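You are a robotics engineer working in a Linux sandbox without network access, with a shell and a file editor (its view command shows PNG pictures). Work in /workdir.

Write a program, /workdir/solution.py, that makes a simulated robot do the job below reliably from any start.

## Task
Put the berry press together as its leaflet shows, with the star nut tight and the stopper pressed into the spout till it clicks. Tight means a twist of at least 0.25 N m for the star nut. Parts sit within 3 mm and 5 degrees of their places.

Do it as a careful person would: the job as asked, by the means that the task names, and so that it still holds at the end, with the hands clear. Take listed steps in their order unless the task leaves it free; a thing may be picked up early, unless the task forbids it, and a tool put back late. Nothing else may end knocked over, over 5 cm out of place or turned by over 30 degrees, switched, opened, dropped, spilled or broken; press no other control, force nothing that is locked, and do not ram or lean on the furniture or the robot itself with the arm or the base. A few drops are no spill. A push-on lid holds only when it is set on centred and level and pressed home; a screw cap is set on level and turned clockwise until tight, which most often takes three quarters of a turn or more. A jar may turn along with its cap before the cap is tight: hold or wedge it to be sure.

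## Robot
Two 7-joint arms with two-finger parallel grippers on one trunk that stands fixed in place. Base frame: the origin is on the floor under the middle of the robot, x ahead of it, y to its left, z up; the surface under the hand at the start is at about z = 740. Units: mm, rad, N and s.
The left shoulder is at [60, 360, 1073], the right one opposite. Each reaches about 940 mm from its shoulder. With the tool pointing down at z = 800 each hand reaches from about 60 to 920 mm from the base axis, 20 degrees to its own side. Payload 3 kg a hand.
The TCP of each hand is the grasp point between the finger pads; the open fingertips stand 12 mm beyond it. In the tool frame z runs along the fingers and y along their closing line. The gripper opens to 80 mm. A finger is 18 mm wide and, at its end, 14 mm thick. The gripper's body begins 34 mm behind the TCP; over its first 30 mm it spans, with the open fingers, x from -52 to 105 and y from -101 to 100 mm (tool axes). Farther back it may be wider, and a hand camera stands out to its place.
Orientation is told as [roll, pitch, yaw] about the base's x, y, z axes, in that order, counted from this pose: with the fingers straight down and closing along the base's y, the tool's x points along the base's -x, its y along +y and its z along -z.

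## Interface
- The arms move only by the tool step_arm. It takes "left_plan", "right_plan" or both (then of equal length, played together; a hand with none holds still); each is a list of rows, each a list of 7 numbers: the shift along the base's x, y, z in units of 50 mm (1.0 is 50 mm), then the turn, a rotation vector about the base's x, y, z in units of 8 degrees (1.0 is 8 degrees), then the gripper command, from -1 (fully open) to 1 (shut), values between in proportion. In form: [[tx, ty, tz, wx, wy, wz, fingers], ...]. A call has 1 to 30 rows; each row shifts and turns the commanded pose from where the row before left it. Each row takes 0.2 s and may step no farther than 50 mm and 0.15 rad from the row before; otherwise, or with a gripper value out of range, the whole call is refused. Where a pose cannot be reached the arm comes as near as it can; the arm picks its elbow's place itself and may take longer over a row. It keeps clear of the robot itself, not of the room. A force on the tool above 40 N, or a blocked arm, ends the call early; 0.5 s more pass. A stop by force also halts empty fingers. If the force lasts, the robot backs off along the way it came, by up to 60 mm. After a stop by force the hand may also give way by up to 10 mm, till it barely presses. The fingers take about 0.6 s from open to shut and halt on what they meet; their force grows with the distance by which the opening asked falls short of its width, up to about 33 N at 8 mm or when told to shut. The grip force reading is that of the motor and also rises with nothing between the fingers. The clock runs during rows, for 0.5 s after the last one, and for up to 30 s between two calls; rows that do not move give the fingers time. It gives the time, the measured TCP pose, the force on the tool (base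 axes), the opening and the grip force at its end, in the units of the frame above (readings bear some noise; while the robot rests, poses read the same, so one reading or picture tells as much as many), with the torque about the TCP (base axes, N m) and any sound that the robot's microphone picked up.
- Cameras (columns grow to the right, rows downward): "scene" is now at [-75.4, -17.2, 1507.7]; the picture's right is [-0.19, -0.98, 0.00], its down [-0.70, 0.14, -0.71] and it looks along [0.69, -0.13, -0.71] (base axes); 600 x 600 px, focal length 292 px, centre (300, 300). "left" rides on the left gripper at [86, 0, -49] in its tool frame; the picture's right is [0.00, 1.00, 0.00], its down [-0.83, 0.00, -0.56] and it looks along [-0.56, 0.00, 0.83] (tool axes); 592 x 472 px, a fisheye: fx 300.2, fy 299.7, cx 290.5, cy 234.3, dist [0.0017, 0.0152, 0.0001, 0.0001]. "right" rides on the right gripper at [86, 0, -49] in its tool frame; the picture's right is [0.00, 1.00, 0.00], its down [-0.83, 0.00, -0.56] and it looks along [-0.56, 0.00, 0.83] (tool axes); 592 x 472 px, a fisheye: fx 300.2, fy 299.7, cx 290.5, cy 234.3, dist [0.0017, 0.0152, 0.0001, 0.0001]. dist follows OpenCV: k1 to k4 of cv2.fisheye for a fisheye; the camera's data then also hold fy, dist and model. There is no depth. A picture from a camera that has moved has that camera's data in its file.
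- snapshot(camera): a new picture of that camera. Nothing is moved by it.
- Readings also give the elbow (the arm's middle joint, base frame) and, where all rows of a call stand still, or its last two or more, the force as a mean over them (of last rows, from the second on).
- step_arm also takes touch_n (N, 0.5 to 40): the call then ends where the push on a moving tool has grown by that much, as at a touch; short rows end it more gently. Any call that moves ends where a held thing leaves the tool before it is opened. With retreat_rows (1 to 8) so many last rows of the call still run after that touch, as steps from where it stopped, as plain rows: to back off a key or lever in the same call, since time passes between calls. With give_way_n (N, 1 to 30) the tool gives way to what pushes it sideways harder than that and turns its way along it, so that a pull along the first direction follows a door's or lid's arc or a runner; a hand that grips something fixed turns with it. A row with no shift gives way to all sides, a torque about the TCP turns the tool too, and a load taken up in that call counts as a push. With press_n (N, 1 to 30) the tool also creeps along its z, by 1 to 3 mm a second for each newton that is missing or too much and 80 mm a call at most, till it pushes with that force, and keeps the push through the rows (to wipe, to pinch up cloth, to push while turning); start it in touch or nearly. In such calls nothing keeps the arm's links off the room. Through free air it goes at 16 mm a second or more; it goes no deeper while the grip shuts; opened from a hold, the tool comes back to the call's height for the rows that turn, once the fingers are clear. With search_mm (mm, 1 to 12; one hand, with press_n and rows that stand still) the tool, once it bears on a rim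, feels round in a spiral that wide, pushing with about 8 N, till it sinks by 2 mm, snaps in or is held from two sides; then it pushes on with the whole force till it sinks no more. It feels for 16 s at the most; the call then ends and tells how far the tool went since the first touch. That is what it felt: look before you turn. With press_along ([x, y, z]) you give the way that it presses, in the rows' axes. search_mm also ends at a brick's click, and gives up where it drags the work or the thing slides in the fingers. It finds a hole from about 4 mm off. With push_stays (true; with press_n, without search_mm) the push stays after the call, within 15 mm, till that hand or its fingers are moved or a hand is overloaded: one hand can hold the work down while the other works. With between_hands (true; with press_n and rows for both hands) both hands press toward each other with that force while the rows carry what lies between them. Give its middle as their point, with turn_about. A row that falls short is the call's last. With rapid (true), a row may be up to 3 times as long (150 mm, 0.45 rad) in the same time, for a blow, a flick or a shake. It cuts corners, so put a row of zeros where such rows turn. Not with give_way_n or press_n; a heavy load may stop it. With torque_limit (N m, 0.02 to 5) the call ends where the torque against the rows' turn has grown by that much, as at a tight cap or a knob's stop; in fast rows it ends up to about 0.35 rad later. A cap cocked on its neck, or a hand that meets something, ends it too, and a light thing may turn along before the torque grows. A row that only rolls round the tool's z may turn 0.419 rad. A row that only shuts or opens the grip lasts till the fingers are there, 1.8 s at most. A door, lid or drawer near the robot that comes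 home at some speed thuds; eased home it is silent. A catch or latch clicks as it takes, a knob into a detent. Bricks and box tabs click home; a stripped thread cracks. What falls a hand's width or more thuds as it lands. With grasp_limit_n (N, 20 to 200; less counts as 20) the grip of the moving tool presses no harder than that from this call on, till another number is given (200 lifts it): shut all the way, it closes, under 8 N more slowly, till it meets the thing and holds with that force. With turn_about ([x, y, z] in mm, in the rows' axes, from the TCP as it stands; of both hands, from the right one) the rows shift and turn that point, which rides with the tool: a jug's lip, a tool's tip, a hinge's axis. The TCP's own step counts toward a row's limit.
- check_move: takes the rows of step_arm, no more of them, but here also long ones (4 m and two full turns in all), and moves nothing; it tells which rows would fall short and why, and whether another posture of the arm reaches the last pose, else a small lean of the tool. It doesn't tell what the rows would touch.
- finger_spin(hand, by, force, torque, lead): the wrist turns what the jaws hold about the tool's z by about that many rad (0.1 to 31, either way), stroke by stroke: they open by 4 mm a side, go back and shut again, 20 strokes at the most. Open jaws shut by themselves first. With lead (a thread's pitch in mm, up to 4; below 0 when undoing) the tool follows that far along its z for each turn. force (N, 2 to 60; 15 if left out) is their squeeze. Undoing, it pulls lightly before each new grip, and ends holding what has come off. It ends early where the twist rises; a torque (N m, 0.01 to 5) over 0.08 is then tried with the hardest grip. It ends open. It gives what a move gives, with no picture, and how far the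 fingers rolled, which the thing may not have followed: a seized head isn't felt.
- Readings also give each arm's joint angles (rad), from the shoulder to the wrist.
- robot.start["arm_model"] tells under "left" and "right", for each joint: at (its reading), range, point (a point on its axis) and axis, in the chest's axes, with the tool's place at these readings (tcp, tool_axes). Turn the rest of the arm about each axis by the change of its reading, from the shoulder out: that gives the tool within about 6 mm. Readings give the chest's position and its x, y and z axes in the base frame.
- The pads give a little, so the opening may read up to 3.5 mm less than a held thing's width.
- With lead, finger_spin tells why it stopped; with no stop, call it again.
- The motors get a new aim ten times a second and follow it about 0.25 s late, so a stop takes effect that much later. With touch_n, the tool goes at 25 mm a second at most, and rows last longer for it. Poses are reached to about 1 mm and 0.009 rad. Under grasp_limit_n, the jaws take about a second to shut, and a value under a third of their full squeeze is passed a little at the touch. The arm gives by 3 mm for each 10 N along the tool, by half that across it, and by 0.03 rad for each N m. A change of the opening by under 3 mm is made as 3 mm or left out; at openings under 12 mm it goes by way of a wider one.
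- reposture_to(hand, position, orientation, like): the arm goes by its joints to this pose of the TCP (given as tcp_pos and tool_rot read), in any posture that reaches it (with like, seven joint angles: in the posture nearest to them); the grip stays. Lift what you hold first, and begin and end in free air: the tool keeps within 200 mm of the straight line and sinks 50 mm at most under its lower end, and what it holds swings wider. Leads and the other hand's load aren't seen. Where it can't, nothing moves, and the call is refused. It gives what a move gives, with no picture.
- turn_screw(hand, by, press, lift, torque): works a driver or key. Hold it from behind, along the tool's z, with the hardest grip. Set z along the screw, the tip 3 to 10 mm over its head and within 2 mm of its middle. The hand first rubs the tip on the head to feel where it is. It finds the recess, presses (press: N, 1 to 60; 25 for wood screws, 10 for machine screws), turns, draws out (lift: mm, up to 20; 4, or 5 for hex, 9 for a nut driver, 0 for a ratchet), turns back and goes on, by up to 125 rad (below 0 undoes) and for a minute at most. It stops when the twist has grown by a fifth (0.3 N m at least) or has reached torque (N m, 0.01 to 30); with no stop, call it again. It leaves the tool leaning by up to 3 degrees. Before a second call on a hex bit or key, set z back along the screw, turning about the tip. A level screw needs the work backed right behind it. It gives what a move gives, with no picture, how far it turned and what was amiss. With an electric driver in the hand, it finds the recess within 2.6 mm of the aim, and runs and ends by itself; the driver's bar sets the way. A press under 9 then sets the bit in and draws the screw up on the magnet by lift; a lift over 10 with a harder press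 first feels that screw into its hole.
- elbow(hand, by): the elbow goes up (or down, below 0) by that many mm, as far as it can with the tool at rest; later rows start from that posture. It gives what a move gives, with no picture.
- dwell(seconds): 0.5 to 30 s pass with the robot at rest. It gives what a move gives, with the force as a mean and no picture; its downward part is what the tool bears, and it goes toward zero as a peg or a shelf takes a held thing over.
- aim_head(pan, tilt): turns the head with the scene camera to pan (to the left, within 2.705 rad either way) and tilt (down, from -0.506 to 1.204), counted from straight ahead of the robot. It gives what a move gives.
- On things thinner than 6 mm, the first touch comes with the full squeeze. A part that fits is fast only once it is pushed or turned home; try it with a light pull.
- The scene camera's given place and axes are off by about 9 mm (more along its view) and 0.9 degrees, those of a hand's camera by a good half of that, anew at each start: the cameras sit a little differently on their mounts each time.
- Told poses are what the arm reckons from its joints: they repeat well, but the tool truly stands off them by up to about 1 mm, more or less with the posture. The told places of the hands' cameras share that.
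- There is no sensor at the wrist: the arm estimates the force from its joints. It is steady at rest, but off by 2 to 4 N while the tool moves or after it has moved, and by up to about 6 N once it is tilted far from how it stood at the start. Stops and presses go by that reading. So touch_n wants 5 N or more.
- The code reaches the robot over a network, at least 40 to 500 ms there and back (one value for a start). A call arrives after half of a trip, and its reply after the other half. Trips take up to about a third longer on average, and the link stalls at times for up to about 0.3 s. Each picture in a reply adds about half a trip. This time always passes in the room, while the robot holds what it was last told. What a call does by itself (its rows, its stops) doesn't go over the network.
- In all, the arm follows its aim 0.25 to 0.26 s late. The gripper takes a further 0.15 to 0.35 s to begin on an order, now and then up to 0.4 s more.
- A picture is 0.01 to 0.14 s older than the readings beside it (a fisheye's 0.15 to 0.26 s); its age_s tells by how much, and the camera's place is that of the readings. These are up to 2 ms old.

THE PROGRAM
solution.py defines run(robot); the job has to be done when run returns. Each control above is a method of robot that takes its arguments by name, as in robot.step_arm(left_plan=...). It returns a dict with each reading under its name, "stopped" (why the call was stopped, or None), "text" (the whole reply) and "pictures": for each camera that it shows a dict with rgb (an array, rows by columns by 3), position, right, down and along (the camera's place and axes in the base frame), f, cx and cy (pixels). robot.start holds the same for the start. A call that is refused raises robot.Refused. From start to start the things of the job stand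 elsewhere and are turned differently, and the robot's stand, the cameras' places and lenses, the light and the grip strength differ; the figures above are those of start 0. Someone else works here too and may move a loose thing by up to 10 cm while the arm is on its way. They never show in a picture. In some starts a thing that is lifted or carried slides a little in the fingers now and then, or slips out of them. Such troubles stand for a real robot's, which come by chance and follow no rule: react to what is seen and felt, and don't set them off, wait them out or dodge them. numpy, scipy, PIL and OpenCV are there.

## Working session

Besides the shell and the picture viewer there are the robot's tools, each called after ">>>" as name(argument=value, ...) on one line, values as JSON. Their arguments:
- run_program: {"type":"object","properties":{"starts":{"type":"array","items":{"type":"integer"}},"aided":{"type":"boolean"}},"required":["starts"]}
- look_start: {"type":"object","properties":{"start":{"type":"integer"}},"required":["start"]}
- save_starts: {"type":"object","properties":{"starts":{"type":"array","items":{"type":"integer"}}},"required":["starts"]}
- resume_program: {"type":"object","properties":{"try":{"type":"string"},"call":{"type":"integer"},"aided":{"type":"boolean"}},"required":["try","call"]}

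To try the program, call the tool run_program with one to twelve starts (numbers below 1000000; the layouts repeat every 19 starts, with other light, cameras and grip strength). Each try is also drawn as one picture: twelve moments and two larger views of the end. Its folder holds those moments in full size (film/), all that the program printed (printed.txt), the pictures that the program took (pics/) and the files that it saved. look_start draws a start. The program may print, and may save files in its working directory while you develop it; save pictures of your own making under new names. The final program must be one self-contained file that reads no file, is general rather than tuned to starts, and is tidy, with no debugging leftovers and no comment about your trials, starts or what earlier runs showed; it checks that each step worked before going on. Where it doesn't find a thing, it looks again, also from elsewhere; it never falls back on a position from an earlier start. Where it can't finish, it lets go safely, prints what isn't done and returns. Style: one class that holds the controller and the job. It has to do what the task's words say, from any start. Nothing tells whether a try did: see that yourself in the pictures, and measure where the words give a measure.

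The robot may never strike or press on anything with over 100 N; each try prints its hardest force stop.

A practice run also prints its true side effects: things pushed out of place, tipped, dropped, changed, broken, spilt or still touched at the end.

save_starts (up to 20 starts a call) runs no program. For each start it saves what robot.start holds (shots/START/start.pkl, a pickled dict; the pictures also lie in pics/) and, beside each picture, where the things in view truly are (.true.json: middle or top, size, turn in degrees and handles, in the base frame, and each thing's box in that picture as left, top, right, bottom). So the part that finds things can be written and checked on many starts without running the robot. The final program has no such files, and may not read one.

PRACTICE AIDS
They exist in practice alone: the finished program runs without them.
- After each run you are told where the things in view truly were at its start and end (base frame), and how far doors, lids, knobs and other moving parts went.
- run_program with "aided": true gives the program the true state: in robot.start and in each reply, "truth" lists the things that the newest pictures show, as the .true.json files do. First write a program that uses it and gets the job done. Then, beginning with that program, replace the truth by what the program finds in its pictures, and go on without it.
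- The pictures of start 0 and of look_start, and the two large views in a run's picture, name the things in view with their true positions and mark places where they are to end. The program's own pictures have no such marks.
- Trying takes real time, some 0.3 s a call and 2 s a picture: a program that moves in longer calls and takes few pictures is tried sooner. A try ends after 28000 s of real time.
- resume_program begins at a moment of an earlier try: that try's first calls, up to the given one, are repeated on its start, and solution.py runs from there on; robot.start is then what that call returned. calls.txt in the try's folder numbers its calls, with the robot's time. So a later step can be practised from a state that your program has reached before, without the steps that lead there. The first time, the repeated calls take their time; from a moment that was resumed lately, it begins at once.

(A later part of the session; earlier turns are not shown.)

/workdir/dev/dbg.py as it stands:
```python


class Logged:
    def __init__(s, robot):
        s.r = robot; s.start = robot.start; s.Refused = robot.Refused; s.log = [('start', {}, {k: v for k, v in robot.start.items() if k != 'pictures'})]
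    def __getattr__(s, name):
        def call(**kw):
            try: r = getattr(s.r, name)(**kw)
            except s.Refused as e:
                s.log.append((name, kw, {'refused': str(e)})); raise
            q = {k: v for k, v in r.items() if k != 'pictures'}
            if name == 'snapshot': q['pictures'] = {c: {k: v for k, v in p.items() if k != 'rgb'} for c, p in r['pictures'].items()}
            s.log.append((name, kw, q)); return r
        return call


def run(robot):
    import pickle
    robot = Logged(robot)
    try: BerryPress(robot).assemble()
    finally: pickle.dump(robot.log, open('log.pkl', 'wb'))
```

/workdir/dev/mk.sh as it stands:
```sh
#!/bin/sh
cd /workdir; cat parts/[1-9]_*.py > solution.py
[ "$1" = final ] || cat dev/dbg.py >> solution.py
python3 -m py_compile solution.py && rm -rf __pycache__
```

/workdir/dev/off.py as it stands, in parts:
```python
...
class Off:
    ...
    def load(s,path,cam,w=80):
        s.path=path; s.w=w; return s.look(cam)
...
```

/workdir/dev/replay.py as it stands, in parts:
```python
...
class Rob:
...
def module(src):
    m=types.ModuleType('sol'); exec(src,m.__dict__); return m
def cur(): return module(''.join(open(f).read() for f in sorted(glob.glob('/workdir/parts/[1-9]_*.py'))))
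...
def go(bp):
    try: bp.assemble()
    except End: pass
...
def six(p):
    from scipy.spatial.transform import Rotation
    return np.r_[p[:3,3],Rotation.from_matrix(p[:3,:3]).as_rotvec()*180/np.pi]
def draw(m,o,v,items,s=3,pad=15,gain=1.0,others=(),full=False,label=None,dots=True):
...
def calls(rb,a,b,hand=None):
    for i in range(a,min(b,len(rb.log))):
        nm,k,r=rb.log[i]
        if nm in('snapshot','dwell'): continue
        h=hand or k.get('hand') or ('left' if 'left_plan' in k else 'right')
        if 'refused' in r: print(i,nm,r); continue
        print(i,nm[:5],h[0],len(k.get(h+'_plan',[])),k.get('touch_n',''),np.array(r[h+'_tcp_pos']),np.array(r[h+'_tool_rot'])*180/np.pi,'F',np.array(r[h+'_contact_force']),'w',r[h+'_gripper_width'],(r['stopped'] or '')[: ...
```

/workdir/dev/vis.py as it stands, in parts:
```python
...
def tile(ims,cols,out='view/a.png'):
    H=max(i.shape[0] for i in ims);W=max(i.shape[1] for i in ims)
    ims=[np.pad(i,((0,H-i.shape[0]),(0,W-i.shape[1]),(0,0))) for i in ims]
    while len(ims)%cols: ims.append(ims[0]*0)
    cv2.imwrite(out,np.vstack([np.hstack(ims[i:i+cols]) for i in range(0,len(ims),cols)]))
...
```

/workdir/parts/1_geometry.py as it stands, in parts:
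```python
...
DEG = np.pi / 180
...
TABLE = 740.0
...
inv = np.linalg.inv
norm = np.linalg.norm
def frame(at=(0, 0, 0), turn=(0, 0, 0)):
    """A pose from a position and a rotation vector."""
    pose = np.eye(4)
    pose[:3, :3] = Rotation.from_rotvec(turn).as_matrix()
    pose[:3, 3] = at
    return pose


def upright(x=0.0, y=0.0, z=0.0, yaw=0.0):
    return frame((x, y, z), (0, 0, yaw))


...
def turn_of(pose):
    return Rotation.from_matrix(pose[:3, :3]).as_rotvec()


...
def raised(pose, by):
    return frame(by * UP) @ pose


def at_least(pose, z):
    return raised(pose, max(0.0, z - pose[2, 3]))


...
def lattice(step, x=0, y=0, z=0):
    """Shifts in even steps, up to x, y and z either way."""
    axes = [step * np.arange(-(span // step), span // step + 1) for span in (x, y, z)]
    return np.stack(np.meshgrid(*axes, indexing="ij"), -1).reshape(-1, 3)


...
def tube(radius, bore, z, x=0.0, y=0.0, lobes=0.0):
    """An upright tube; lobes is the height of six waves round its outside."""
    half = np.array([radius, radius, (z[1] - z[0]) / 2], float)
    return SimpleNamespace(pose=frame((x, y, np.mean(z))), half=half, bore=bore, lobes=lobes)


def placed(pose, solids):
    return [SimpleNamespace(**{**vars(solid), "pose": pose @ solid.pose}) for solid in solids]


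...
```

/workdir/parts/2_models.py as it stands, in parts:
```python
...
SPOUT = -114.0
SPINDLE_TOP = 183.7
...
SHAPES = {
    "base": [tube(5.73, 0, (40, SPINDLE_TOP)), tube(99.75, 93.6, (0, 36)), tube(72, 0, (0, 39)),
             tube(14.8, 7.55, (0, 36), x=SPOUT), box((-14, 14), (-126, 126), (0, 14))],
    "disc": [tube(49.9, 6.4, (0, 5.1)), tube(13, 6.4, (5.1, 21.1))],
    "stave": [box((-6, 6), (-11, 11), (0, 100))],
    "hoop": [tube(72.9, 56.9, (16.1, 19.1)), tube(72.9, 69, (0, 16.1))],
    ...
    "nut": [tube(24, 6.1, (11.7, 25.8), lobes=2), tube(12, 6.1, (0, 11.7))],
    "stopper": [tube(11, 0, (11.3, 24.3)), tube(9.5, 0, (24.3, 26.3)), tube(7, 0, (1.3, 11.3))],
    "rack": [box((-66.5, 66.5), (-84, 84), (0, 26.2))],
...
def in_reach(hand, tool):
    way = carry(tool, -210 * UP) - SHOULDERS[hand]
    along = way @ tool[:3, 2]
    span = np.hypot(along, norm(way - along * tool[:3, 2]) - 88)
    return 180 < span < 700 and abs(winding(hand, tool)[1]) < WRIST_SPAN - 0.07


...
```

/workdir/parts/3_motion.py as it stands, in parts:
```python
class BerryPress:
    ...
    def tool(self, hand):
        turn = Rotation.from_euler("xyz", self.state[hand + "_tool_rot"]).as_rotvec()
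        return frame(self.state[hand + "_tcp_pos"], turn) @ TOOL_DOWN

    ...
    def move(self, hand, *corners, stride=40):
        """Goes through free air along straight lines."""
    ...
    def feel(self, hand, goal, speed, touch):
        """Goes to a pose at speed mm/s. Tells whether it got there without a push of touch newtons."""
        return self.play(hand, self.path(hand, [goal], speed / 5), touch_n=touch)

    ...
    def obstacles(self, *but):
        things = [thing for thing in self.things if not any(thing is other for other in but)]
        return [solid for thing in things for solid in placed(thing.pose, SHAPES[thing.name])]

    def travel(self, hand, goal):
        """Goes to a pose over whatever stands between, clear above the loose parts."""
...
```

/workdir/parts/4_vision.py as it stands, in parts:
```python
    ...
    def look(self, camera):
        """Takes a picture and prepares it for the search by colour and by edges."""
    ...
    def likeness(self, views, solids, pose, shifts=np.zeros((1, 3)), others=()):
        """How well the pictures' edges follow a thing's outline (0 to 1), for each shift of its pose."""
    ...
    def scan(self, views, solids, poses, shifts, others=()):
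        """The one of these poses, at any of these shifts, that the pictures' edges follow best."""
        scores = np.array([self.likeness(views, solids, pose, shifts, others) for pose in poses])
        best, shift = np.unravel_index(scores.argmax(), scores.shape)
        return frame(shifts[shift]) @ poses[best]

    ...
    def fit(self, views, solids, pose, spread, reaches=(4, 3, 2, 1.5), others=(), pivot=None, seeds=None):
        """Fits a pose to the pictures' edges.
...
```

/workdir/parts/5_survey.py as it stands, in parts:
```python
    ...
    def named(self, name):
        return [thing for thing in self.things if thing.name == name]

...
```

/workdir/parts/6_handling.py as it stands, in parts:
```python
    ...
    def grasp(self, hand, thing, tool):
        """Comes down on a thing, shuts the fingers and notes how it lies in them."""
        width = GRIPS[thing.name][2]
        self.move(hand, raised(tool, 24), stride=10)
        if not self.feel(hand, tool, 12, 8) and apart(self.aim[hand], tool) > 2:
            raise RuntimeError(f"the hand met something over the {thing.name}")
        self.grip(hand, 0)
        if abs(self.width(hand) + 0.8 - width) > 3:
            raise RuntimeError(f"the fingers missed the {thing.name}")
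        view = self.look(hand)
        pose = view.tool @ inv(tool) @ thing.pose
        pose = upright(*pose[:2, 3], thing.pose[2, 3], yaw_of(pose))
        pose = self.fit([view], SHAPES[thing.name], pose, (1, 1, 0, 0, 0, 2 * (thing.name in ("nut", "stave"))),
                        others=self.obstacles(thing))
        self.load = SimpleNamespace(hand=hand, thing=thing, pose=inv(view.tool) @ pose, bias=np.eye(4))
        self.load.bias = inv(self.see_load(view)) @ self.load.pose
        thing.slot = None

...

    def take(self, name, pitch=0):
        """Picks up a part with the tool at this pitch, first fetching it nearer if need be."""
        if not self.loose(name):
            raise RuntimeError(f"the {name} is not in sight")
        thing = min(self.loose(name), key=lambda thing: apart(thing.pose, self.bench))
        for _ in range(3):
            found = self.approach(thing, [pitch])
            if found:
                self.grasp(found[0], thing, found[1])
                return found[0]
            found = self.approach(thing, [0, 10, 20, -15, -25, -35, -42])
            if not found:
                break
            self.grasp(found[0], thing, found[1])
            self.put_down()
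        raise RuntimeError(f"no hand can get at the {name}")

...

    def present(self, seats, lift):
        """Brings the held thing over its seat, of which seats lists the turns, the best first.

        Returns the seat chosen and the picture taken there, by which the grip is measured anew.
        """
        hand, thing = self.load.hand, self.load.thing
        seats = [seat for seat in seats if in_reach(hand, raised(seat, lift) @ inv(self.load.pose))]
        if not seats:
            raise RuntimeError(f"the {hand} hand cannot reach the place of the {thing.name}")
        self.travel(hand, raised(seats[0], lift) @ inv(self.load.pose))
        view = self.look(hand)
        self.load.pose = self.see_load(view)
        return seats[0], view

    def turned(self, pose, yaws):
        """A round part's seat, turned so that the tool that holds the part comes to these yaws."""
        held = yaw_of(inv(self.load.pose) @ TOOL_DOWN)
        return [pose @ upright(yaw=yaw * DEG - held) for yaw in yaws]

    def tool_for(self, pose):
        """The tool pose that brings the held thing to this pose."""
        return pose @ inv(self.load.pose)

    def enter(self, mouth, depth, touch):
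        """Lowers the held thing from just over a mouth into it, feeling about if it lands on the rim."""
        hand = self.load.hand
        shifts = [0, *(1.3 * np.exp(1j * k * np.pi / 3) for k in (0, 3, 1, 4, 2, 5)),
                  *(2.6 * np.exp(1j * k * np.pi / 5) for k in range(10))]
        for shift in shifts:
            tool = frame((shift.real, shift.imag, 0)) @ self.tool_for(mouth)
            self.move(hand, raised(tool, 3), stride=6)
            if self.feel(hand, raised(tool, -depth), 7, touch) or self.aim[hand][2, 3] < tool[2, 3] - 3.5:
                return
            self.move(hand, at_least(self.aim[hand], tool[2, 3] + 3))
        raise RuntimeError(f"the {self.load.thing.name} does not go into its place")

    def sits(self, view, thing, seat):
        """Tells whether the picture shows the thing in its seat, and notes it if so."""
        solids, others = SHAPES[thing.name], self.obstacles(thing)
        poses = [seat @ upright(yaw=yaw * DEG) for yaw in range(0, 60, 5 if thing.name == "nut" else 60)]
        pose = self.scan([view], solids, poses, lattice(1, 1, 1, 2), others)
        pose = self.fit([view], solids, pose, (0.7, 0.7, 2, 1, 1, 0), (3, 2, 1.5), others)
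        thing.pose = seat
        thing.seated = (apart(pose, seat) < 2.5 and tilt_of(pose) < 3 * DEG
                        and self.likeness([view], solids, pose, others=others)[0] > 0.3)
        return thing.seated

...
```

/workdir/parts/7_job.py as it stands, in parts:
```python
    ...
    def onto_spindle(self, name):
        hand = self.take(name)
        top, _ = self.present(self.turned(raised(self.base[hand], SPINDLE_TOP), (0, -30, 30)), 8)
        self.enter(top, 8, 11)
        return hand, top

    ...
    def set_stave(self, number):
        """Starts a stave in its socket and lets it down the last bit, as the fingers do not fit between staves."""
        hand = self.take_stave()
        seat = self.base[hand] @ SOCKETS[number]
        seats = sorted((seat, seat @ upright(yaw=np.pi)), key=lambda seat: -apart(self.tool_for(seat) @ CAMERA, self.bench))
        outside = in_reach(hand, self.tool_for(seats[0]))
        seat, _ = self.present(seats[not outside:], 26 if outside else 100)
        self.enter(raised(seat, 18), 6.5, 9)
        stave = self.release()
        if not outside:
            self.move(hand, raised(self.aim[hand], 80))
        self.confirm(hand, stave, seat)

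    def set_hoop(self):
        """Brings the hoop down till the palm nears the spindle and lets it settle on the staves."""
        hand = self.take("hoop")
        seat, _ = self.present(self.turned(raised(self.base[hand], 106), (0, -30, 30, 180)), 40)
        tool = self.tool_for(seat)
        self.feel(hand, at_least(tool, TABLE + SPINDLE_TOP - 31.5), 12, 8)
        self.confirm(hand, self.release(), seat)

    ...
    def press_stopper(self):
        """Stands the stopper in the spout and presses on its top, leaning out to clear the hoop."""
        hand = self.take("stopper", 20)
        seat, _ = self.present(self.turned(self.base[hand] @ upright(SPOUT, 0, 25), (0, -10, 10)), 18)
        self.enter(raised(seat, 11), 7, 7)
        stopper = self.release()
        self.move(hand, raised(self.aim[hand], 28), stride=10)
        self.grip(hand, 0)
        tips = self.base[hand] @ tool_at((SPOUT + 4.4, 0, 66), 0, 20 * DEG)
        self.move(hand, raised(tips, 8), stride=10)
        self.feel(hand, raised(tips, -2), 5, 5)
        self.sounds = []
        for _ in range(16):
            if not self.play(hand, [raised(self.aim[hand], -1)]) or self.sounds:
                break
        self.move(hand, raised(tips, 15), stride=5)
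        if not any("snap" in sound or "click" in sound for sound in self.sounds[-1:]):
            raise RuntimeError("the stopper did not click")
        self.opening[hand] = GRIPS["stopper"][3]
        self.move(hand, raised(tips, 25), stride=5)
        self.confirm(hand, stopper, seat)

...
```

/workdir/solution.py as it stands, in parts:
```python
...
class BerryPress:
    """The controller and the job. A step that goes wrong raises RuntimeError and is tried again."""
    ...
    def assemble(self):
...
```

```bash
cd /workdir && python3 - <<'EOF'
import re
s=open('parts/6_handling.py').read()
a=s.index("        self.load = SimpleNamespace(hand=hand"); b=s.index("    def take(self")
s=s[:a]+'''        self.load = SimpleNamespace(hand=hand, thing=thing, pose=inv(view.tool) @ pose)
        thing.slot = None

    def see_load(self, view):
        """Measures how the held thing lies in the fingers, as it may have slid or swung."""
        solids, others = SHAPES[self.load.thing.name], self.obstacles(self.load.thing)
        before = view.tool @ self.load.pose
        swung = [view.tool @ frame(turn=(0, angle * DEG, 0)) @ self.load.pose for angle in np.arange(-12, 13, 1.5)]
        slid = self.scan([view], solids, swung, lattice(0.8, 5, 0, 10) @ view.tool[:3, :3].T, others)
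        poses = [self.fit([view], solids, pose, (2, 0.7, give, 1.5, 3, 0), (4, 3, 2, 1.5, 1.5), others, view.tool)
                 for pose, give in ((before, 0), (slid, 2))]
        kept, moved = (self.likeness([view], solids, pose, others=others)[0] for pose in poses)
        if max(kept, moved) < 0.3:
            raise RuntimeError(f"the {self.load.thing.name} has shifted in the fingers")
        self.load.pose = inv(view.tool) @ poses[bool(moved > kept + 0.08)]

'''+s[b:]
a=s.index("    def present(self"); b=s.index("    def turned(self")
s=s[:a]+'''    def present(self, seats, lift):
        """Brings the held thing over the first of these seats that the hand can reach, and returns it."""
        hand = self.load.hand
        for seat in seats:
            if in_reach(hand, self.tool_for(raised(seat, lift))):
                self.travel(hand, self.tool_for(raised(seat, lift)))
                return seat
        raise RuntimeError(f"the {hand} hand cannot reach the place of the {self.load.thing.name}")

    def steer(self, goal, tolerance):
        """Brings the held thing to a pose by sight. Returns how high over it the thing then is."""
        hand, base = self.load.hand, self.named("base")[0]
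        for _ in range(5):
            view = self.look(hand)
            self.see_load(view)
            now = view.tool @ self.load.pose
            others = self.obstacles(base, self.load.thing) + placed(now, SHAPES[self.load.thing.name])
            seen = self.fit([view], SHAPES["base"], self.base[hand], (0.5, 0.5, 0, 0, 0, 0), (2, 1.5), others)
            aim = seen @ inv(self.base[hand]) @ goal
            miss = aim[:3, 3] - now[:3, 3]
            if norm(turn_of(aim @ inv(now))) > 2 * DEG:
                self.move(hand, aim @ inv(now) @ self.aim[hand], stride=6)
            elif norm(miss[:2]) > tolerance or abs(miss[2]) > 3:
                self.move(hand, frame(miss) @ self.aim[hand], stride=6)
            else:
                return -miss[2]
        return 0.0

'''+s[b:]
a=s.index("    def enter(self"); b=s.index("    def sits(self")
s=s[:a]+'''    def enter(self, mouth, hover, depth, touch):
        """Lowers the held thing into a mouth, aiming anew and a little aside if it lands on the rim."""
        hand = self.load.hand
        for shift in (0, 0, -0.8, 0.8, 0.8j, -0.8j, -1.6, 1.6, 1.6j, -1.6j):
            height = hover + self.steer(mouth @ upright(shift.real, shift.imag, hover), 0.5)
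            level = self.aim[hand][2, 3] - height
            if hover > 10:
                self.move(hand, raised(self.aim[hand], 8 - height), stride=12)
            down = raised(self.aim[hand], level - depth - self.aim[hand][2, 3])
            if self.feel(hand, down, 7, touch) or self.aim[hand][2, 3] < level - 3.5:
                return
            self.move(hand, at_least(self.aim[hand], level + hover), stride=12)
        raise RuntimeError(f"the {self.load.thing.name} does not go into its place")

'''+s[b:]
open('parts/6_handling.py','w').write(s)
s=open('parts/7_job.py').read()
s=s.replace('''        top, _ = self.present(self.turned(raised(self.base[hand], SPINDLE_TOP), (0, -30, 30)), 8)
        self.enter(top, 8, 11)''','''        top = self.present(self.turned(raised(self.base[hand], SPINDLE_TOP), (0, -30, 30)), 8)
        self.enter(top, 7, 8, 11)''')
s=s.replace('''        seat, _ = self.present(seats[not outside:], 26 if outside else 100)
        self.enter(raised(seat, 18), 6.5, 9)''','''        seat = self.present(seats[not outside:], 25 if outside else 100)
        self.enter(raised(seat, 18), 7 if outside else 82, 6.5, 9)''')
s=s.replace('''        seat, _ = self.present(self.turned(raised(self.base[hand], 106), (0, -30, 30, 180)), 40)
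''','''        seat = self.present(self.turned(raised(self.base[hand], 106), (0, -30, 30, 180)), 40)
        self.steer(raised(seat, 34), 0.7)
''')
s=s.replace('''        tool = self.tool_for(seat)
        self.feel(hand, at_least(tool, TABLE + SPINDLE_TOP - 31.5), 12, 8)''','''        lowest = max(self.tool_for(seat)[2, 3], TABLE + SPINDLE_TOP - 31.5)
        self.feel(hand, raised(self.aim[hand], lowest - self.aim[hand][2, 3]), 12, 8)''')
s=s.replace('''        seat, _ = self.present(self.turned(self.base[hand] @ upright(SPOUT, 0, 25), (0, -10, 10)), 18)
        self.enter(raised(seat, 11), 7, 7)''','''        seat = self.present(self.turned(self.base[hand] @ upright(SPOUT, 0, 25), (0, -10, 10)), 18)
        self.enter(raised(seat, 11), 7, 7, 7)''')
open('parts/7_job.py','w').write(s)
EOF
sh dev/mk.sh
```

```text
(no output)
```

>>> run_program(starts=[0,1])

```text
start 0: the program ran to its end; ended at 999 s after 462 calls; force stops 0; side effects: bp stopper is still touched; picture: runs/018_start0/film.png
truly, at the start (base frame, mm): oak stave middle [639.0, 258.0, 796.0], turned -98.0 degrees; oak stave middle [633.0, 219.0, 796.0], turned -98.0 degrees; oak stave middle [627.0, 179.0, 796.0], turned -98.0 degrees; oak stave middle [622.0, 140.0, 796.0], turned -98.0 degrees; oak stave middle [681.0, 252.0, 796.0], turned -98.0 degrees; oak stave middle [675.0, 213.0, 796.0], turned -98.0 degrees; oak stave middle [669.0, 173.0, 796.0], turned -98.0 degrees; oak stave middle [663.0, 133.0, 796.0], turned -98.0 degrees; oak stave middle [722.0, 246.0, 796.0], turned -98.0 degrees; oak stave middle [716.0, 207.0, 796.0], turned -98.0 degrees; oak stave middle [710.0, 167.0, 796.0], turned -98.0 degrees; oak stave middle [705.0, 127.0, 796.0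], turned -98.0 degrees; drain disc middle [462.0, -237.0, 750.0], turned 135.0 degrees; beech plunger middle [441.0, -451.0, 766.0], turned 154.0 degrees; basket hoop middle [663.0, -254.0, 749.0], turned 119.0 degrees; walnut spacer middle [665.0, -433.0, 751.0], turned -83.0 degrees
truly, at the end (base frame, mm): oak stave middle [560.0, 0.0, 812.0], turned 180.0 degrees; oak stave middle [612.0, -30.0, 812.0], turned 120.0 degrees; oak stave middle [620.0, -60.0, 812.0], turned 90.0 degrees; oak stave middle [508.0, -91.0, 812.0], turned -60.0 degrees; oak stave middle [500.0, -60.0, 812.0], turned -90.0 degrees; oak stave middle [507.0, -30.0, 812.0], turned -120.0 degrees; oak stave middle [530.0, -8.0, 812.0], turned -150.0 degrees; oak stave middle [612.0, -90.0, 812.0], turned 59.0 degrees; oak stave middle [590.0, -112.0, 812.0], turned 30.0 degrees; oak stave middle [560.0, -120.0, 812.0], turned 180.0 degrees; oak stave middle [530.0, -112.0, 812.0], turned -30.0 degrees; drain disc middle [560.0, -59.0, 790.0], turned 123.0 degrees; beech plunger middle [559.0, -60.0, 827.0], turned 167.0 degrees; basket hoop middle [561.0, -60.0, 856.0], turned 118.0 degrees; walnut spacer middle [560.0, -59.0, 864.0], turned -69.0 degrees; walnut spacer middle [559.0, -60.0, 886.0], turned 118.0 degrees
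the stopper: the stopper has shifted in the fingers

start 1: the program ran to its end; ended at 128 s after 75 calls; force stops 0; side effects: none; picture: runs/018_start1/film.png
truly, at the start (base frame, mm): oak stave middle [633.0, 443.0, 796.0], turned -88.0 degrees; oak stave middle [634.0, 403.0, 796.0], turned -88.0 degrees; oak stave middle [636.0, 363.0, 796.0], turned -88.0 degrees; oak stave middle [638.0, 323.0, 796.0], turned -88.0 degrees; oak stave middle [675.0, 444.0, 796.0], turned -88.0 degrees; oak stave middle [676.0, 404.0, 796.0], turned -88.0 degrees; oak stave middle [678.0, 364.0, 796.0], turned -88.0 degrees; oak stave middle [680.0, 324.0, 796.0], turned -88.0 degrees; oak stave middle [717.0, 446.0, 796.0], turned -88.0 degrees; oak stave middle [718.0, 406.0, 796.0], turned -88.0 degrees; oak stave middle [720.0, 366.0, 796.0], turned -88.0 degrees; oak stave middle [722.0, 326.0, 796.0], turned -88.0 degrees; drain disc middle [490.0, -250.0, 750.0], turned 38.0 degrees; beech plunger middle [699.0, -322.0, 766.0], turned -19.0 degrees; basket hoop middle [666.0, -80.0, 749.0], turned -85.0 degrees; walnut spacer middle [432.0, 29.0, 751.0], turned -150.0 degrees
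truly, at the end (base frame, mm): oak stave middle [633.0, 443.0, 796.0], turned -88.0 degrees; oak stave middle [634.0, 403.0, 796.0], turned -88.0 degrees; oak stave middle [636.0, 363.0, 796.0], turned -88.0 degrees; oak stave middle [584.0, 351.0, 746.0], turned -163.0 degrees; oak stave middle [675.0, 444.0, 796.0], turned -88.0 degrees; oak stave middle [676.0, 404.0, 796.0], turned -88.0 degrees; oak stave middle [678.0, 364.0, 796.0], turned -88.0 degrees; oak stave middle [680.0, 324.0, 796.0], turned -88.0 degrees; oak stave middle [717.0, 446.0, 796.0], turned -88.0 degrees; oak stave middle [718.0, 406.0, 796.0], turned -88.0 degrees; oak stave middle [720.0, 366.0, 796.0], turned -88.0 degrees; oak stave middle [722.0, 326.0, 796.0], turned -88.0 degrees; drain disc middle [611.0, 140.0, 790.0], turned 23.0 degrees; beech plunger middle [699.0, -322.0, 766.0], turned -19.0 degrees; basket hoop middle [666.0, -80.0, 749.0], turned -85.0 degrees; walnut spacer middle [432.0, 29.0, 751.0], turned -150.0 degrees
stave 1: the stave slipped out of the fingers
```

```bash
cd /workdir
ls runs/018_start0 runs/018_start1; cat runs/018_start*/printed.txt
```

```text
runs/018_start0:
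calls.txt
film
film.png
log.pkl
pics
printed.txt
solution.py

runs/018_start1:
calls.txt
film
film.png
log.pkl
pics
printed.txt
solution.py
the stopper: the stopper has shifted in the fingers
stave 1: the stave slipped out of the fingers
```

View /workdir/runs/018_start0/film.png

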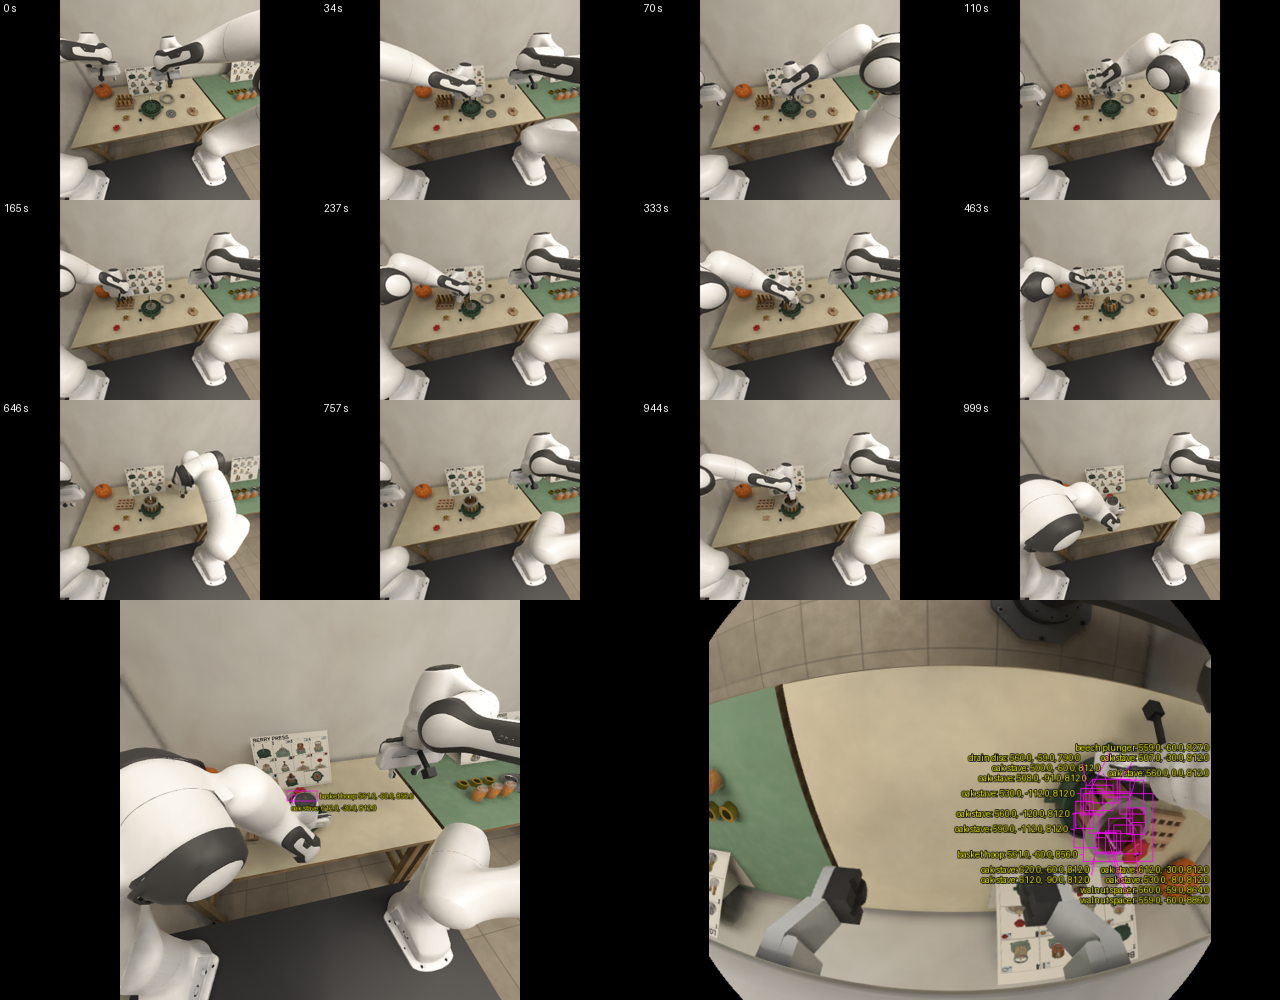

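```bash
cd /workdir && cat > dev/dbg.py <<'EOF'


class Logged:
    def __init__(s, robot):
        s.r = robot; s.start = robot.start; s.Refused = robot.Refused; s.log = [('start', {}, {k: v for k, v in robot.start.items() if k != 'pictures'})]
    def __getattr__(s, name):
        def call(**kw):
            try: r = getattr(s.r, name)(**kw)
            except s.Refused as e:
                s.log.append((name, kw, {'refused': str(e)})); raise
            q = {k: v for k, v in r.items() if k != 'pictures'}
            if name == 'snapshot': q['pictures'] = {c: {k: v for k, v in p.items() if k != 'rgb'} for c, p in r['pictures'].items()}
            s.log.append((name, kw, q)); return r
        return call


class Traced(BerryPress):
    def __init__(s, robot):
        s.states = {}; s.trace = []
        super().__init__(robot)
    def now(s): return getattr(s.robot, 'n', None) if 'n' in vars(s.robot) else len(s.robot.log) - 1
    def look(s, camera):
        import copy
        state = copy.deepcopy({k: v for k, v in vars(s).items() if k not in ('robot', 'states', 'trace', 'state', 'views')})
        view = super().look(camera)
        s.states[s.now()] = state
        return view
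    def likeness(s, views, solids, pose, shifts=np.zeros((1, 3)), others=()):
        r = super().likeness(views, solids, pose, shifts, others)
        if len(shifts) == 1: s.trace.append((s.now(), 'like', [n for n, v in SHAPES.items() if v is solids], float(r[0]), pose))
        return r


def traced(name):
    def method(s, *a, **k):
        simple = lambda x: x if isinstance(x, (str, int, float, bool, np.bool_, type(None))) else getattr(x, 'name', None)
        s.trace.append((s.now(), '>' + name, [simple(x) for x in a]))
        try: r = getattr(BerryPress, name)(s, *a, **k)
        except RuntimeError as e:
            s.trace.append((s.now(), '!' + name, str(e))); raise
        s.trace.append((s.now(), '<' + name, simple(r), s.load and s.load.pose.copy())); return r
    setattr(Traced, name, method)


for _name in vars(BerryPress):
    if _name[0] != '_' and _name not in 'look likeness tool width send follow play path move feel grip obstacles open_pixels table_colour eye project marks scan match fit tint spots add named loose room_for tool_for check_load'.split(): traced(_name)


def run(robot):
    import pickle
    robot = Logged(robot); job = Traced(robot)
    try: job.assemble()
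    finally:
        pickle.dump(robot.log, open('log.pkl', 'wb')); pickle.dump((job.states, job.trace), open('trace.pkl', 'wb'))
EOF
cat >> dev/replay.py <<'EOF'
def retrace(run):
    """makes trace.pkl for a run that has none (final builds need log.pkl)"""
    src=open(f'/workdir/runs/{run}/solution.py').read().split('\nclass Logged')[0]
    m=module(src+open('/workdir/dev/dbg.py').read()); rb=Rob(run); bp=m.Traced(rb); go(bp)
    pickle.dump((bp.states,bp.trace),open(rb.dir+'/trace.pkl','wb'))
class Run:
    def __init__(s,run,m=None):
        s.m=m or cur(); s.rb=Rob(run); s.states,s.trace=pickle.load(open(s.rb.dir+'/trace.pkl','rb')); s.log=s.rb.log
    def at(s,n):
        """controller in the state before snapshot n, and that view"""
        import copy
        bp=s.m.BerryPress(s.rb); vars(bp).update(copy.deepcopy(s.states[n])); s.rb.n=n-2
        return bp,bp.look(s.log[n][1]['camera'])
    def show(s,a=0,b=10**9,only=None):
        for t in s.trace:
            if a<=t[0]<=b and (not only or t[1].strip('<>!') in only or t[1][0]=='!'):
                if t[1]=='like': print(t[0],'like',t[2],round(t[3],2),six(t[4]))
                elif t[1][0]=='<': print(*t[:3],'' if t[3] is None else six(np.diag([-1.,1,-1,1])@t[3]))
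                else: print(*t)
EOF
cat > dev/r1.py <<'EOF'
from replay import *
retrace(sys.argv[1])
EOF
time (python3 dev/r1.py 018_start0 & python3 dev/r1.py 018_start1; wait)
cat > dev/r2.py <<'EOF'
from replay import *
r=Run('018_start0'); r.show(0,10**9,['see_load','enter'])
r.show(445)
r=Run('018_start1'); calls(r.rb,62,72)
EOF
python3 dev/r2.py | cut -c1-170
```

```text
stave 1: the stave slipped out of the fingers
the stopper: the stopper has shifted in the fingers
52 >enter [None, 7, 8, 11]
54 >see_load [None]
54 <see_load None [  0.01   0.31 -22.48   0.02  -0.13 -15.  ]
55 <enter None [  0.01   0.31 -22.48   0.02  -0.13 -15.  ]
69 >enter [None, 7, 6.5, 9]
71 >see_load [None]
71 <see_load None [   1.99    0.51 -103.49    0.23    0.84    0.06]
74 >see_load [None]
74 <see_load None [   1.94    0.56 -103.49    0.27    0.85    0.06]
75 <enter None [   1.94    0.56 -103.49    0.27    0.85    0.06]
87 >enter [None, 7, 6.5, 9]
89 >see_load [None]
89 <see_load None [   1.97   -0.77 -102.09   -0.53    0.15    0.11]
92 >see_load [None]
92 <see_load None [   1.9    -0.51 -102.09   -0.39    0.16    0.11]
95 >see_load [None]
95 <see_load None [   1.91   -0.45 -102.09   -0.33    0.13    0.11]
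98 >see_load [None]
98 <see_load None [   1.93   -0.73 -102.09   -0.59    0.15    0.11]
101 >see_load [None]
101 <see_load None [   1.93   -0.62 -102.09   -0.52    0.12    0.11]
102 <enter None [   1.93   -0.62 -102.09   -0.52    0.12    0.11]
114 >enter [None, 7, 6.5, 9]
116 >see_load [None]
116 <see_load None [   1.69    0.85 -102.15    0.37    0.68   -0.18]
119 >see_load [None]
119 <see_load None [   1.72    0.97 -102.15    0.46    0.67   -0.18]
122 >see_load [None]
122 <see_load None [   1.75    0.9  -102.15    0.43    0.66   -0.18]
123 <enter None [   1.75    0.9  -102.15    0.43    0.66   -0.18]
135 >enter [None, 7, 6.5, 9]
137 >see_load [None]
137 <see_load None [   1.74    0.68 -102.52    0.19    0.29   -0.15]
140 >see_load [None]
140 <see_load None [   1.71    0.82 -102.52    0.3     0.24   -0.15]
143 >see_load [None]
143 <see_load None [   1.74    0.78 -102.52    0.34    0.33   -0.15]
146 >see_load [None]
146 <see_load None [   1.77    0.81 -102.52    0.35    0.37   -0.15]
147 <enter None [   1.77    0.81 -102.52    0.35    0.37   -0.15]
159 >enter [None, 7, 6.5, 9]
161 >see_load [None]
161 <see_load None [   1.82   -0.17 -102.81   -0.3     0.18    0.8 ]
164 >see_load [None]
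164 <see_load None [   1.94   -0.15 -102.8    -0.25    0.05    0.8 ]
165 <enter None [   1.94   -0.15 -102.8    -0.25    0.05    0.8 ]
177 >enter [None, 7, 6.5, 9]
179 >see_load [None]
179 <see_load None [   2.34   -0.27 -101.9    -0.35    0.25    0.82]
182 >see_load [None]
182 <see_load None [   2.37   -0.3  -101.9    -0.34    0.23    0.82]
185 >see_load [None]
185 <see_load None [   2.37   -0.29 -101.9    -0.4     0.24    0.82]
188 >see_load [None]
188 <see_load None [   2.37   -0.29 -101.9    -0.34    0.23    0.82]
189 <enter None [   2.37   -0.29 -101.9    -0.34    0.23    0.82]
201 >enter [None, 7, 6.5, 9]
203 >see_load [None]
203 <see_load None [   1.48   -0.38 -101.66   -0.28    0.52    0.71]
206 >see_load [None]
206 <see_load None [   1.45   -0.41 -101.66   -0.32    0.54    0.71]
207 <enter None [   1.45   -0.41 -101.66   -0.32    0.54    0.71]
219 >enter [None, 7, 6.5, 9]
221 >see_load [None]
221 <see_load None [   1.19   -0.66 -102.15   -0.54    0.49    0.39]
224 >see_load [None]
224 <see_load None [   1.18   -0.72 -102.15   -0.6     0.48    0.39]
227 >see_load [None]
227 <see_load None [   1.19   -0.69 -102.15   -0.59    0.5     0.39]
230 >see_load [None]
230 <see_load None [   1.18   -0.64 -102.15   -0.55    0.49    0.39]
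233 >see_load [None]
233 <see_load None [   1.17   -0.65 -102.15   -0.57    0.5     0.39]
235 <enter None [   1.17   -0.65 -102.15   -0.57    0.5     0.39]
247 >enter [None, 7, 6.5, 9]
249 >see_load [None]
249 <see_load None [   1.32   -0.16 -101.91   -0.25    0.51    0.55]
252 >see_load [None]
252 <see_load None [   1.38   -0.24 -101.9    -0.34    0.48    0.55]
253 <enter None [   1.38   -0.24 -101.9    -0.34    0.48    0.55]
265 >enter [None, 82, 6.5, 9]
267 >see_load [None]
267 <see_load None [   2.17    0.57 -101.96    0.18   -0.1    -0.01]
270 >see_load [None]
270 <see_load None [   2.25    0.59 -101.95    0.22   -0.18   -0.01]
272 <enter None [   2.25    0.59 -101.95    0.22   -0.18   -0.01]
286 >enter [None, 7, 6.5, 9]
288 >see_load [None]
288 <see_load None [   1.15    1.03 -101.9     0.43    0.32   -0.28]
291 >see_load [None]
291 <see_load None [   1.17    1.03 -101.9     0.43    0.31   -0.28]
294 >see_load [None]
294 <see_load None [   1.16    1.03 -101.9     0.42    0.31   -0.28]
295 <enter None [   1.16    1.03 -101.9     0.42    0.31   -0.28]
309 >enter [None, 7, 6.5, 9]
311 >see_load [None]
311 <see_load None [   1.34   -0.54 -102.29   -0.45   -0.07    0.25]
314 >see_load [None]
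314 <see_load None [   1.37   -0.62 -102.29   -0.56   -0.09    0.25]
315 <enter None [   1.37   -0.62 -102.29   -0.56   -0.09    0.25]
330 >see_load [None]
330 <see_load None [  0.17  65.04 -23.19   0.17  -0.05  -0.  ]
333 >see_load [None]
333 <see_load None [  0.17  65.04 -23.21   0.16  -0.04  -0.  ]
346 >enter [None, 7, 8, 11]
348 >see_load [None]
348 <see_load None [ -0.58  -0.18 -52.65  -0.57   0.53  15.  ]
349 <enter None [ -0.58  -0.18 -52.65  -0.57   0.53  15.  ]
362 >enter [None, 7, 8, 11]
364 >see_load [None]
364 <see_load None [  0.05   0.44 -20.52   0.6   -0.34  15.  ]
365 <enter None [  0.05   0.44 -20.52   0.6   -0.34  15.  ]
390 >enter [None, 7, 8, 11]
392 >see_load [None]
392 <see_load None [  0.65   0.25 -19.79   0.05  -0.25  -0.  ]
395 >see_load [None]
395 <see_load None [  0.66   0.25 -19.79   0.05  -0.22  -0.  ]
398 >see_load [None]
398 <see_load None [  0.66   0.25 -19.79   0.08  -0.21  -0.  ]
401 >see_load [None]
401 <see_load None [  0.66   0.25 -19.79   0.05  -0.22  -0.  ]
404 >see_load [None]
404 <see_load None [  0.66   0.26 -19.79   0.1   -0.21  -0.  ]
406 <enter None [  0.66   0.26 -19.79   0.1   -0.21  -0.  ]
420 >enter [None, 7, 8, 11]
422 >see_load [None]
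422 <see_load None [ -0.39   0.25 -10.59   0.51  -0.03  14.  ]
423 <enter None [ -0.39   0.25 -10.59   0.51  -0.03  14.  ]
436 >enter [None, 7, 8, 11]
438 >see_load [None]
438 <see_load None [ -0.13   0.21 -22.06   0.1    0.35  32.84]
439 <enter None [ -0.13   0.21 -22.06   0.1    0.35  32.84]
454 >enter [None, 7, 7, 7]
456 >see_load [None]
456 !see_load the stopper has shifted in the fingers
456 !steer the stopper has shifted in the fingers
456 !enter the stopper has shifted in the fingers
456 !press_stopper the stopper has shifted in the fingers
445 >sits [None, 'nut', None]
445 like ['nut'] 0.52 [559.49 -60.83 901.86  -0.45  -0.54  24.93]
445 <sits True 
445 <confirm None 
445 <screw_nut None 
445 >press_stopper []
445 >take ['stopper', 20]
445 >approach ['stopper', None]
445 >plan_grip ['stopper', None]
445 <plan_grip None 
445 >use ['left']
445 >park ['right']
445 <park None 
445 <use None 
445 >travel ['left', None]
446 <travel None 
448 >find [None, 'stopper', None, None]
448 like ['stopper'] 0.5 [441.97  53.29 740.     0.     0.     0.  ]
448 like ['stopper'] 0.5 [441.97  53.29 740.     0.     0.     0.  ]
448 like ['stopper'] 0.15 [544.46  62.01 740.     0.     0.     0.  ]
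448 <find True 
448 <approach None 
448 >grasp ['left', 'stopper', None]
453 <grasp None [ -7.18   0.1  -24.08   7.57  19.15  44.59]
453 <take left [ -7.18   0.1  -24.08   7.57  19.15  44.59]
453 >turned [None, None]
453 <turned None [ -7.18   0.1  -24.08   7.57  19.15  44.59]
453 >present [None, 18]
453 >travel ['left', None]
454 <travel None [ -7.18   0.1  -24.08   7.57  19.15  44.59]
454 <present None [ -7.18   0.1  -24.08   7.57  19.15  44.59]
454 >enter [None, 7, 7, 7]
454 >steer [None, 0.5]
456 >see_load [None]
456 like ['stopper'] 0.25 [444.55 -59.75 782.67   0.02  -0.66  45.1 ]
456 like ['stopper'] 0.28 [439.01 -60.04 784.3    2.37   6.44  44.88]
456 !see_load the stopper has shifted in the fingers
456 !steer the stopper has shifted in the fingers
456 !enter the stopper has shifted in the fingers
456 !press_stopper the stopper has shifted in the fingers
462 <assemble None [ -7.18   0.1  -24.08   7.57  19.15  44.59]
64 step_ l 2  [637.  322.3 872.3] [-0.17 -0.11  2.29] F [0.7 0.3 0.5] w 26.7  
65 step_ l 10 8 [637.7 322.  848.1] [-0.17 -0.11  2.29] F [-0.4 -0.3  0.6] w 26.7  
66 step_ l 1  [636.9 322.2 848.1] [-0.17 -0.11  2.29] F [ 0.2 -0.3 -0.3] w 21.1  
69 step_ l 27  [641.9 298.2 906.1] [ -0.06  -0.11 -21.49] F [ 0.7  0.6 -0.4] w 0.0 stopped in row 6 (left hand):  
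real	1m27.967s
user	1m54.352s
sys	0m1.980s
```

```bash
cd /workdir && cat > dev/r2.py <<'EOF'
from replay import *
r=Run('018_start0'); m=r.m; ims=[]
for n in (448,453,456):
    bp,v=r.at(n); t=bp.named('stopper')[0]
    pose=v.tool@bp.load.pose if bp.load else t.pose
    ims.append(draw(m,bp,v,[(m.SHAPES['stopper'],pose)],s=400,pad=35,gain=2,label=n))
r=Run('018_start1'); print(r.log[69][2]['text']); print(np.array(r.log[69][1]['left_plan'])[:8])
bp,v=r.at(71); ims.append(draw(m,bp,v,[],s=590,full=True))
tile(ims,2)
EOF
python3 dev/r2.py | grep -v "^right\|chest\|head\|elbow\|joint"
```

```text
time_s: 124.8
left_tcp_pos: [641.9, 298.2, 906.1]
left_tool_rot: [-0.001, -0.002, -0.375]
left_contact_force: [0.7, 0.6, -0.4]
left_torque: [-0.09, 0.19, -0.14]
left_gripper_width: 0.0
left_grasp_force: 26.5
stopped in row 6 (left hand): the held thing left the tool; the commanded pose is now the measured one
[[ 0.    0.    0.57 -0.    0.   -0.    1.  ]
 [ 0.    0.    0.57  0.    0.   -0.    1.  ]
 [ 0.03 -0.16  0.   -0.   -0.   -0.99  1.  ]
 [ 0.03 -0.16  0.   -0.   -0.   -0.99  1.  ]
 [ 0.03 -0.16  0.   -0.    0.   -0.99  1.  ]
 [ 0.03 -0.16  0.   -0.    0.   -0.99  1.  ]
 [ 0.03 -0.16  0.   -0.    0.   -0.99  1.  ]
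 [ 0.03 -0.16  0.   -0.    0.   -0.99  1.  ]]
```

View /workdir/view/a.png

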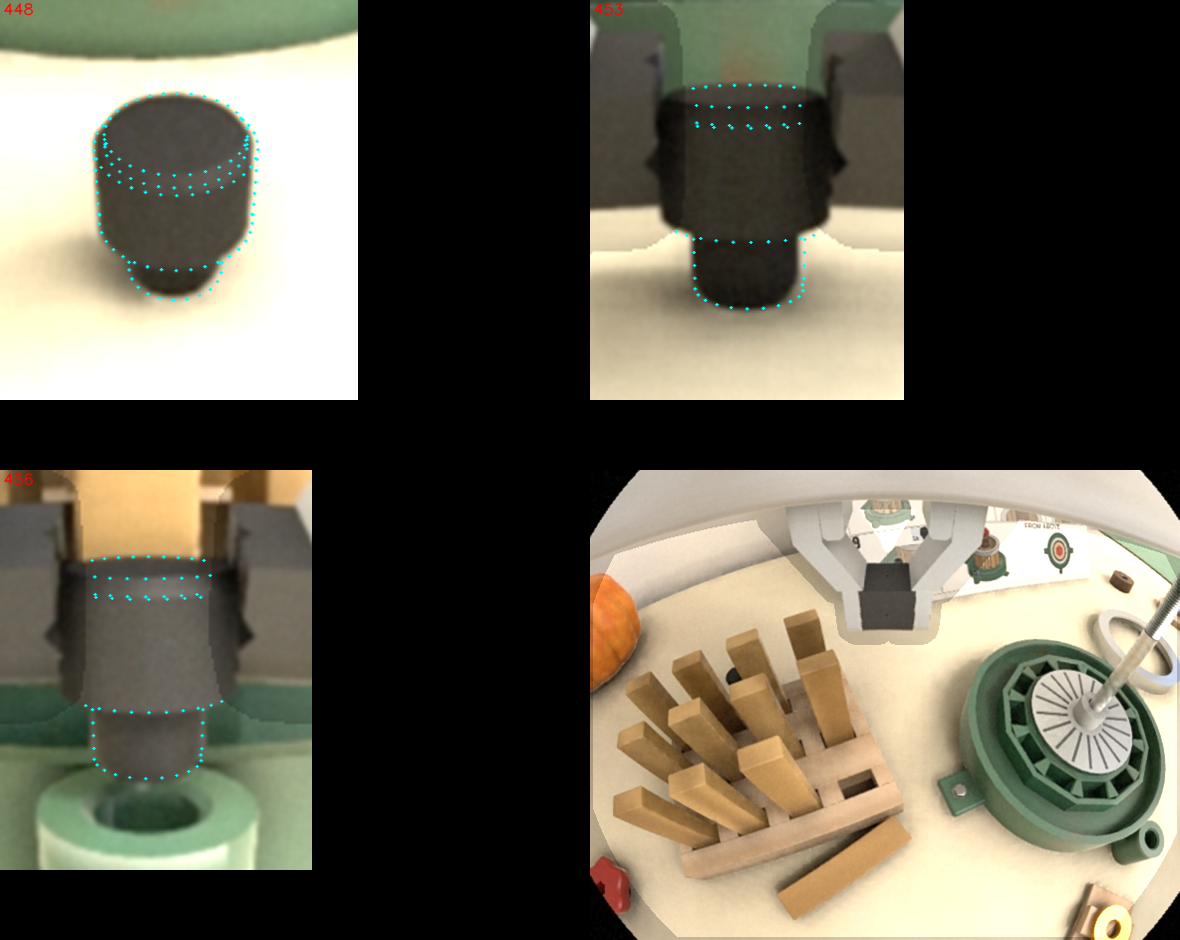

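```bash
cd /workdir && ls -l --time-style=full-iso runs/018_start0 | head; python3 - <<'EOF'
s=open('parts/2_models.py').read()
s=s.replace('''[tube(11, 0, (11.3, 24.3)), tube(9.5, 0, (24.3, 26.3)), tube(7, 0, (1.3, 11.3))]''','''[tube(10.7, 0, (11.3, 25.6)), tube(6.7, 0, (1.3, 11.3))]''')
open('parts/2_models.py','w').write(s)
s=open('parts/6_handling.py').read()
s=s.replace("max(kept, moved) < 0.3","max(kept, moved) < 0.18")
open('parts/6_handling.py','w').write(s)
EOF
sh dev/mk.sh
```

```text
total 2752
-rw-r--r-- 1 agent agent    9172 1970-01-01 00:00:00.000000000 +0000 calls.txt
drwxr-xr-x 2 agent agent    4096 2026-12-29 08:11:13.005528711 +0000 film
-rw-r--r-- 1 agent agent 1038720 1970-01-01 00:00:00.000000000 +0000 film.png
-rw-r--r-- 1 agent agent  842187 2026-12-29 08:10:37.433530308 +0000 log.pkl
drwxr-xr-x 2 agent agent   12288 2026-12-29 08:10:37.320751400 +0000 pics
-rw-r--r-- 1 agent agent      52 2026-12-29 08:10:27.805530740 +0000 printed.txt
-rw-r--r-- 1 agent agent   52924 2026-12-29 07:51:36.691274449 +0000 solution.py
-rw-r--r-- 1 agent agent  843855 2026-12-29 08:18:16.381509697 +0000 trace.pkl
```

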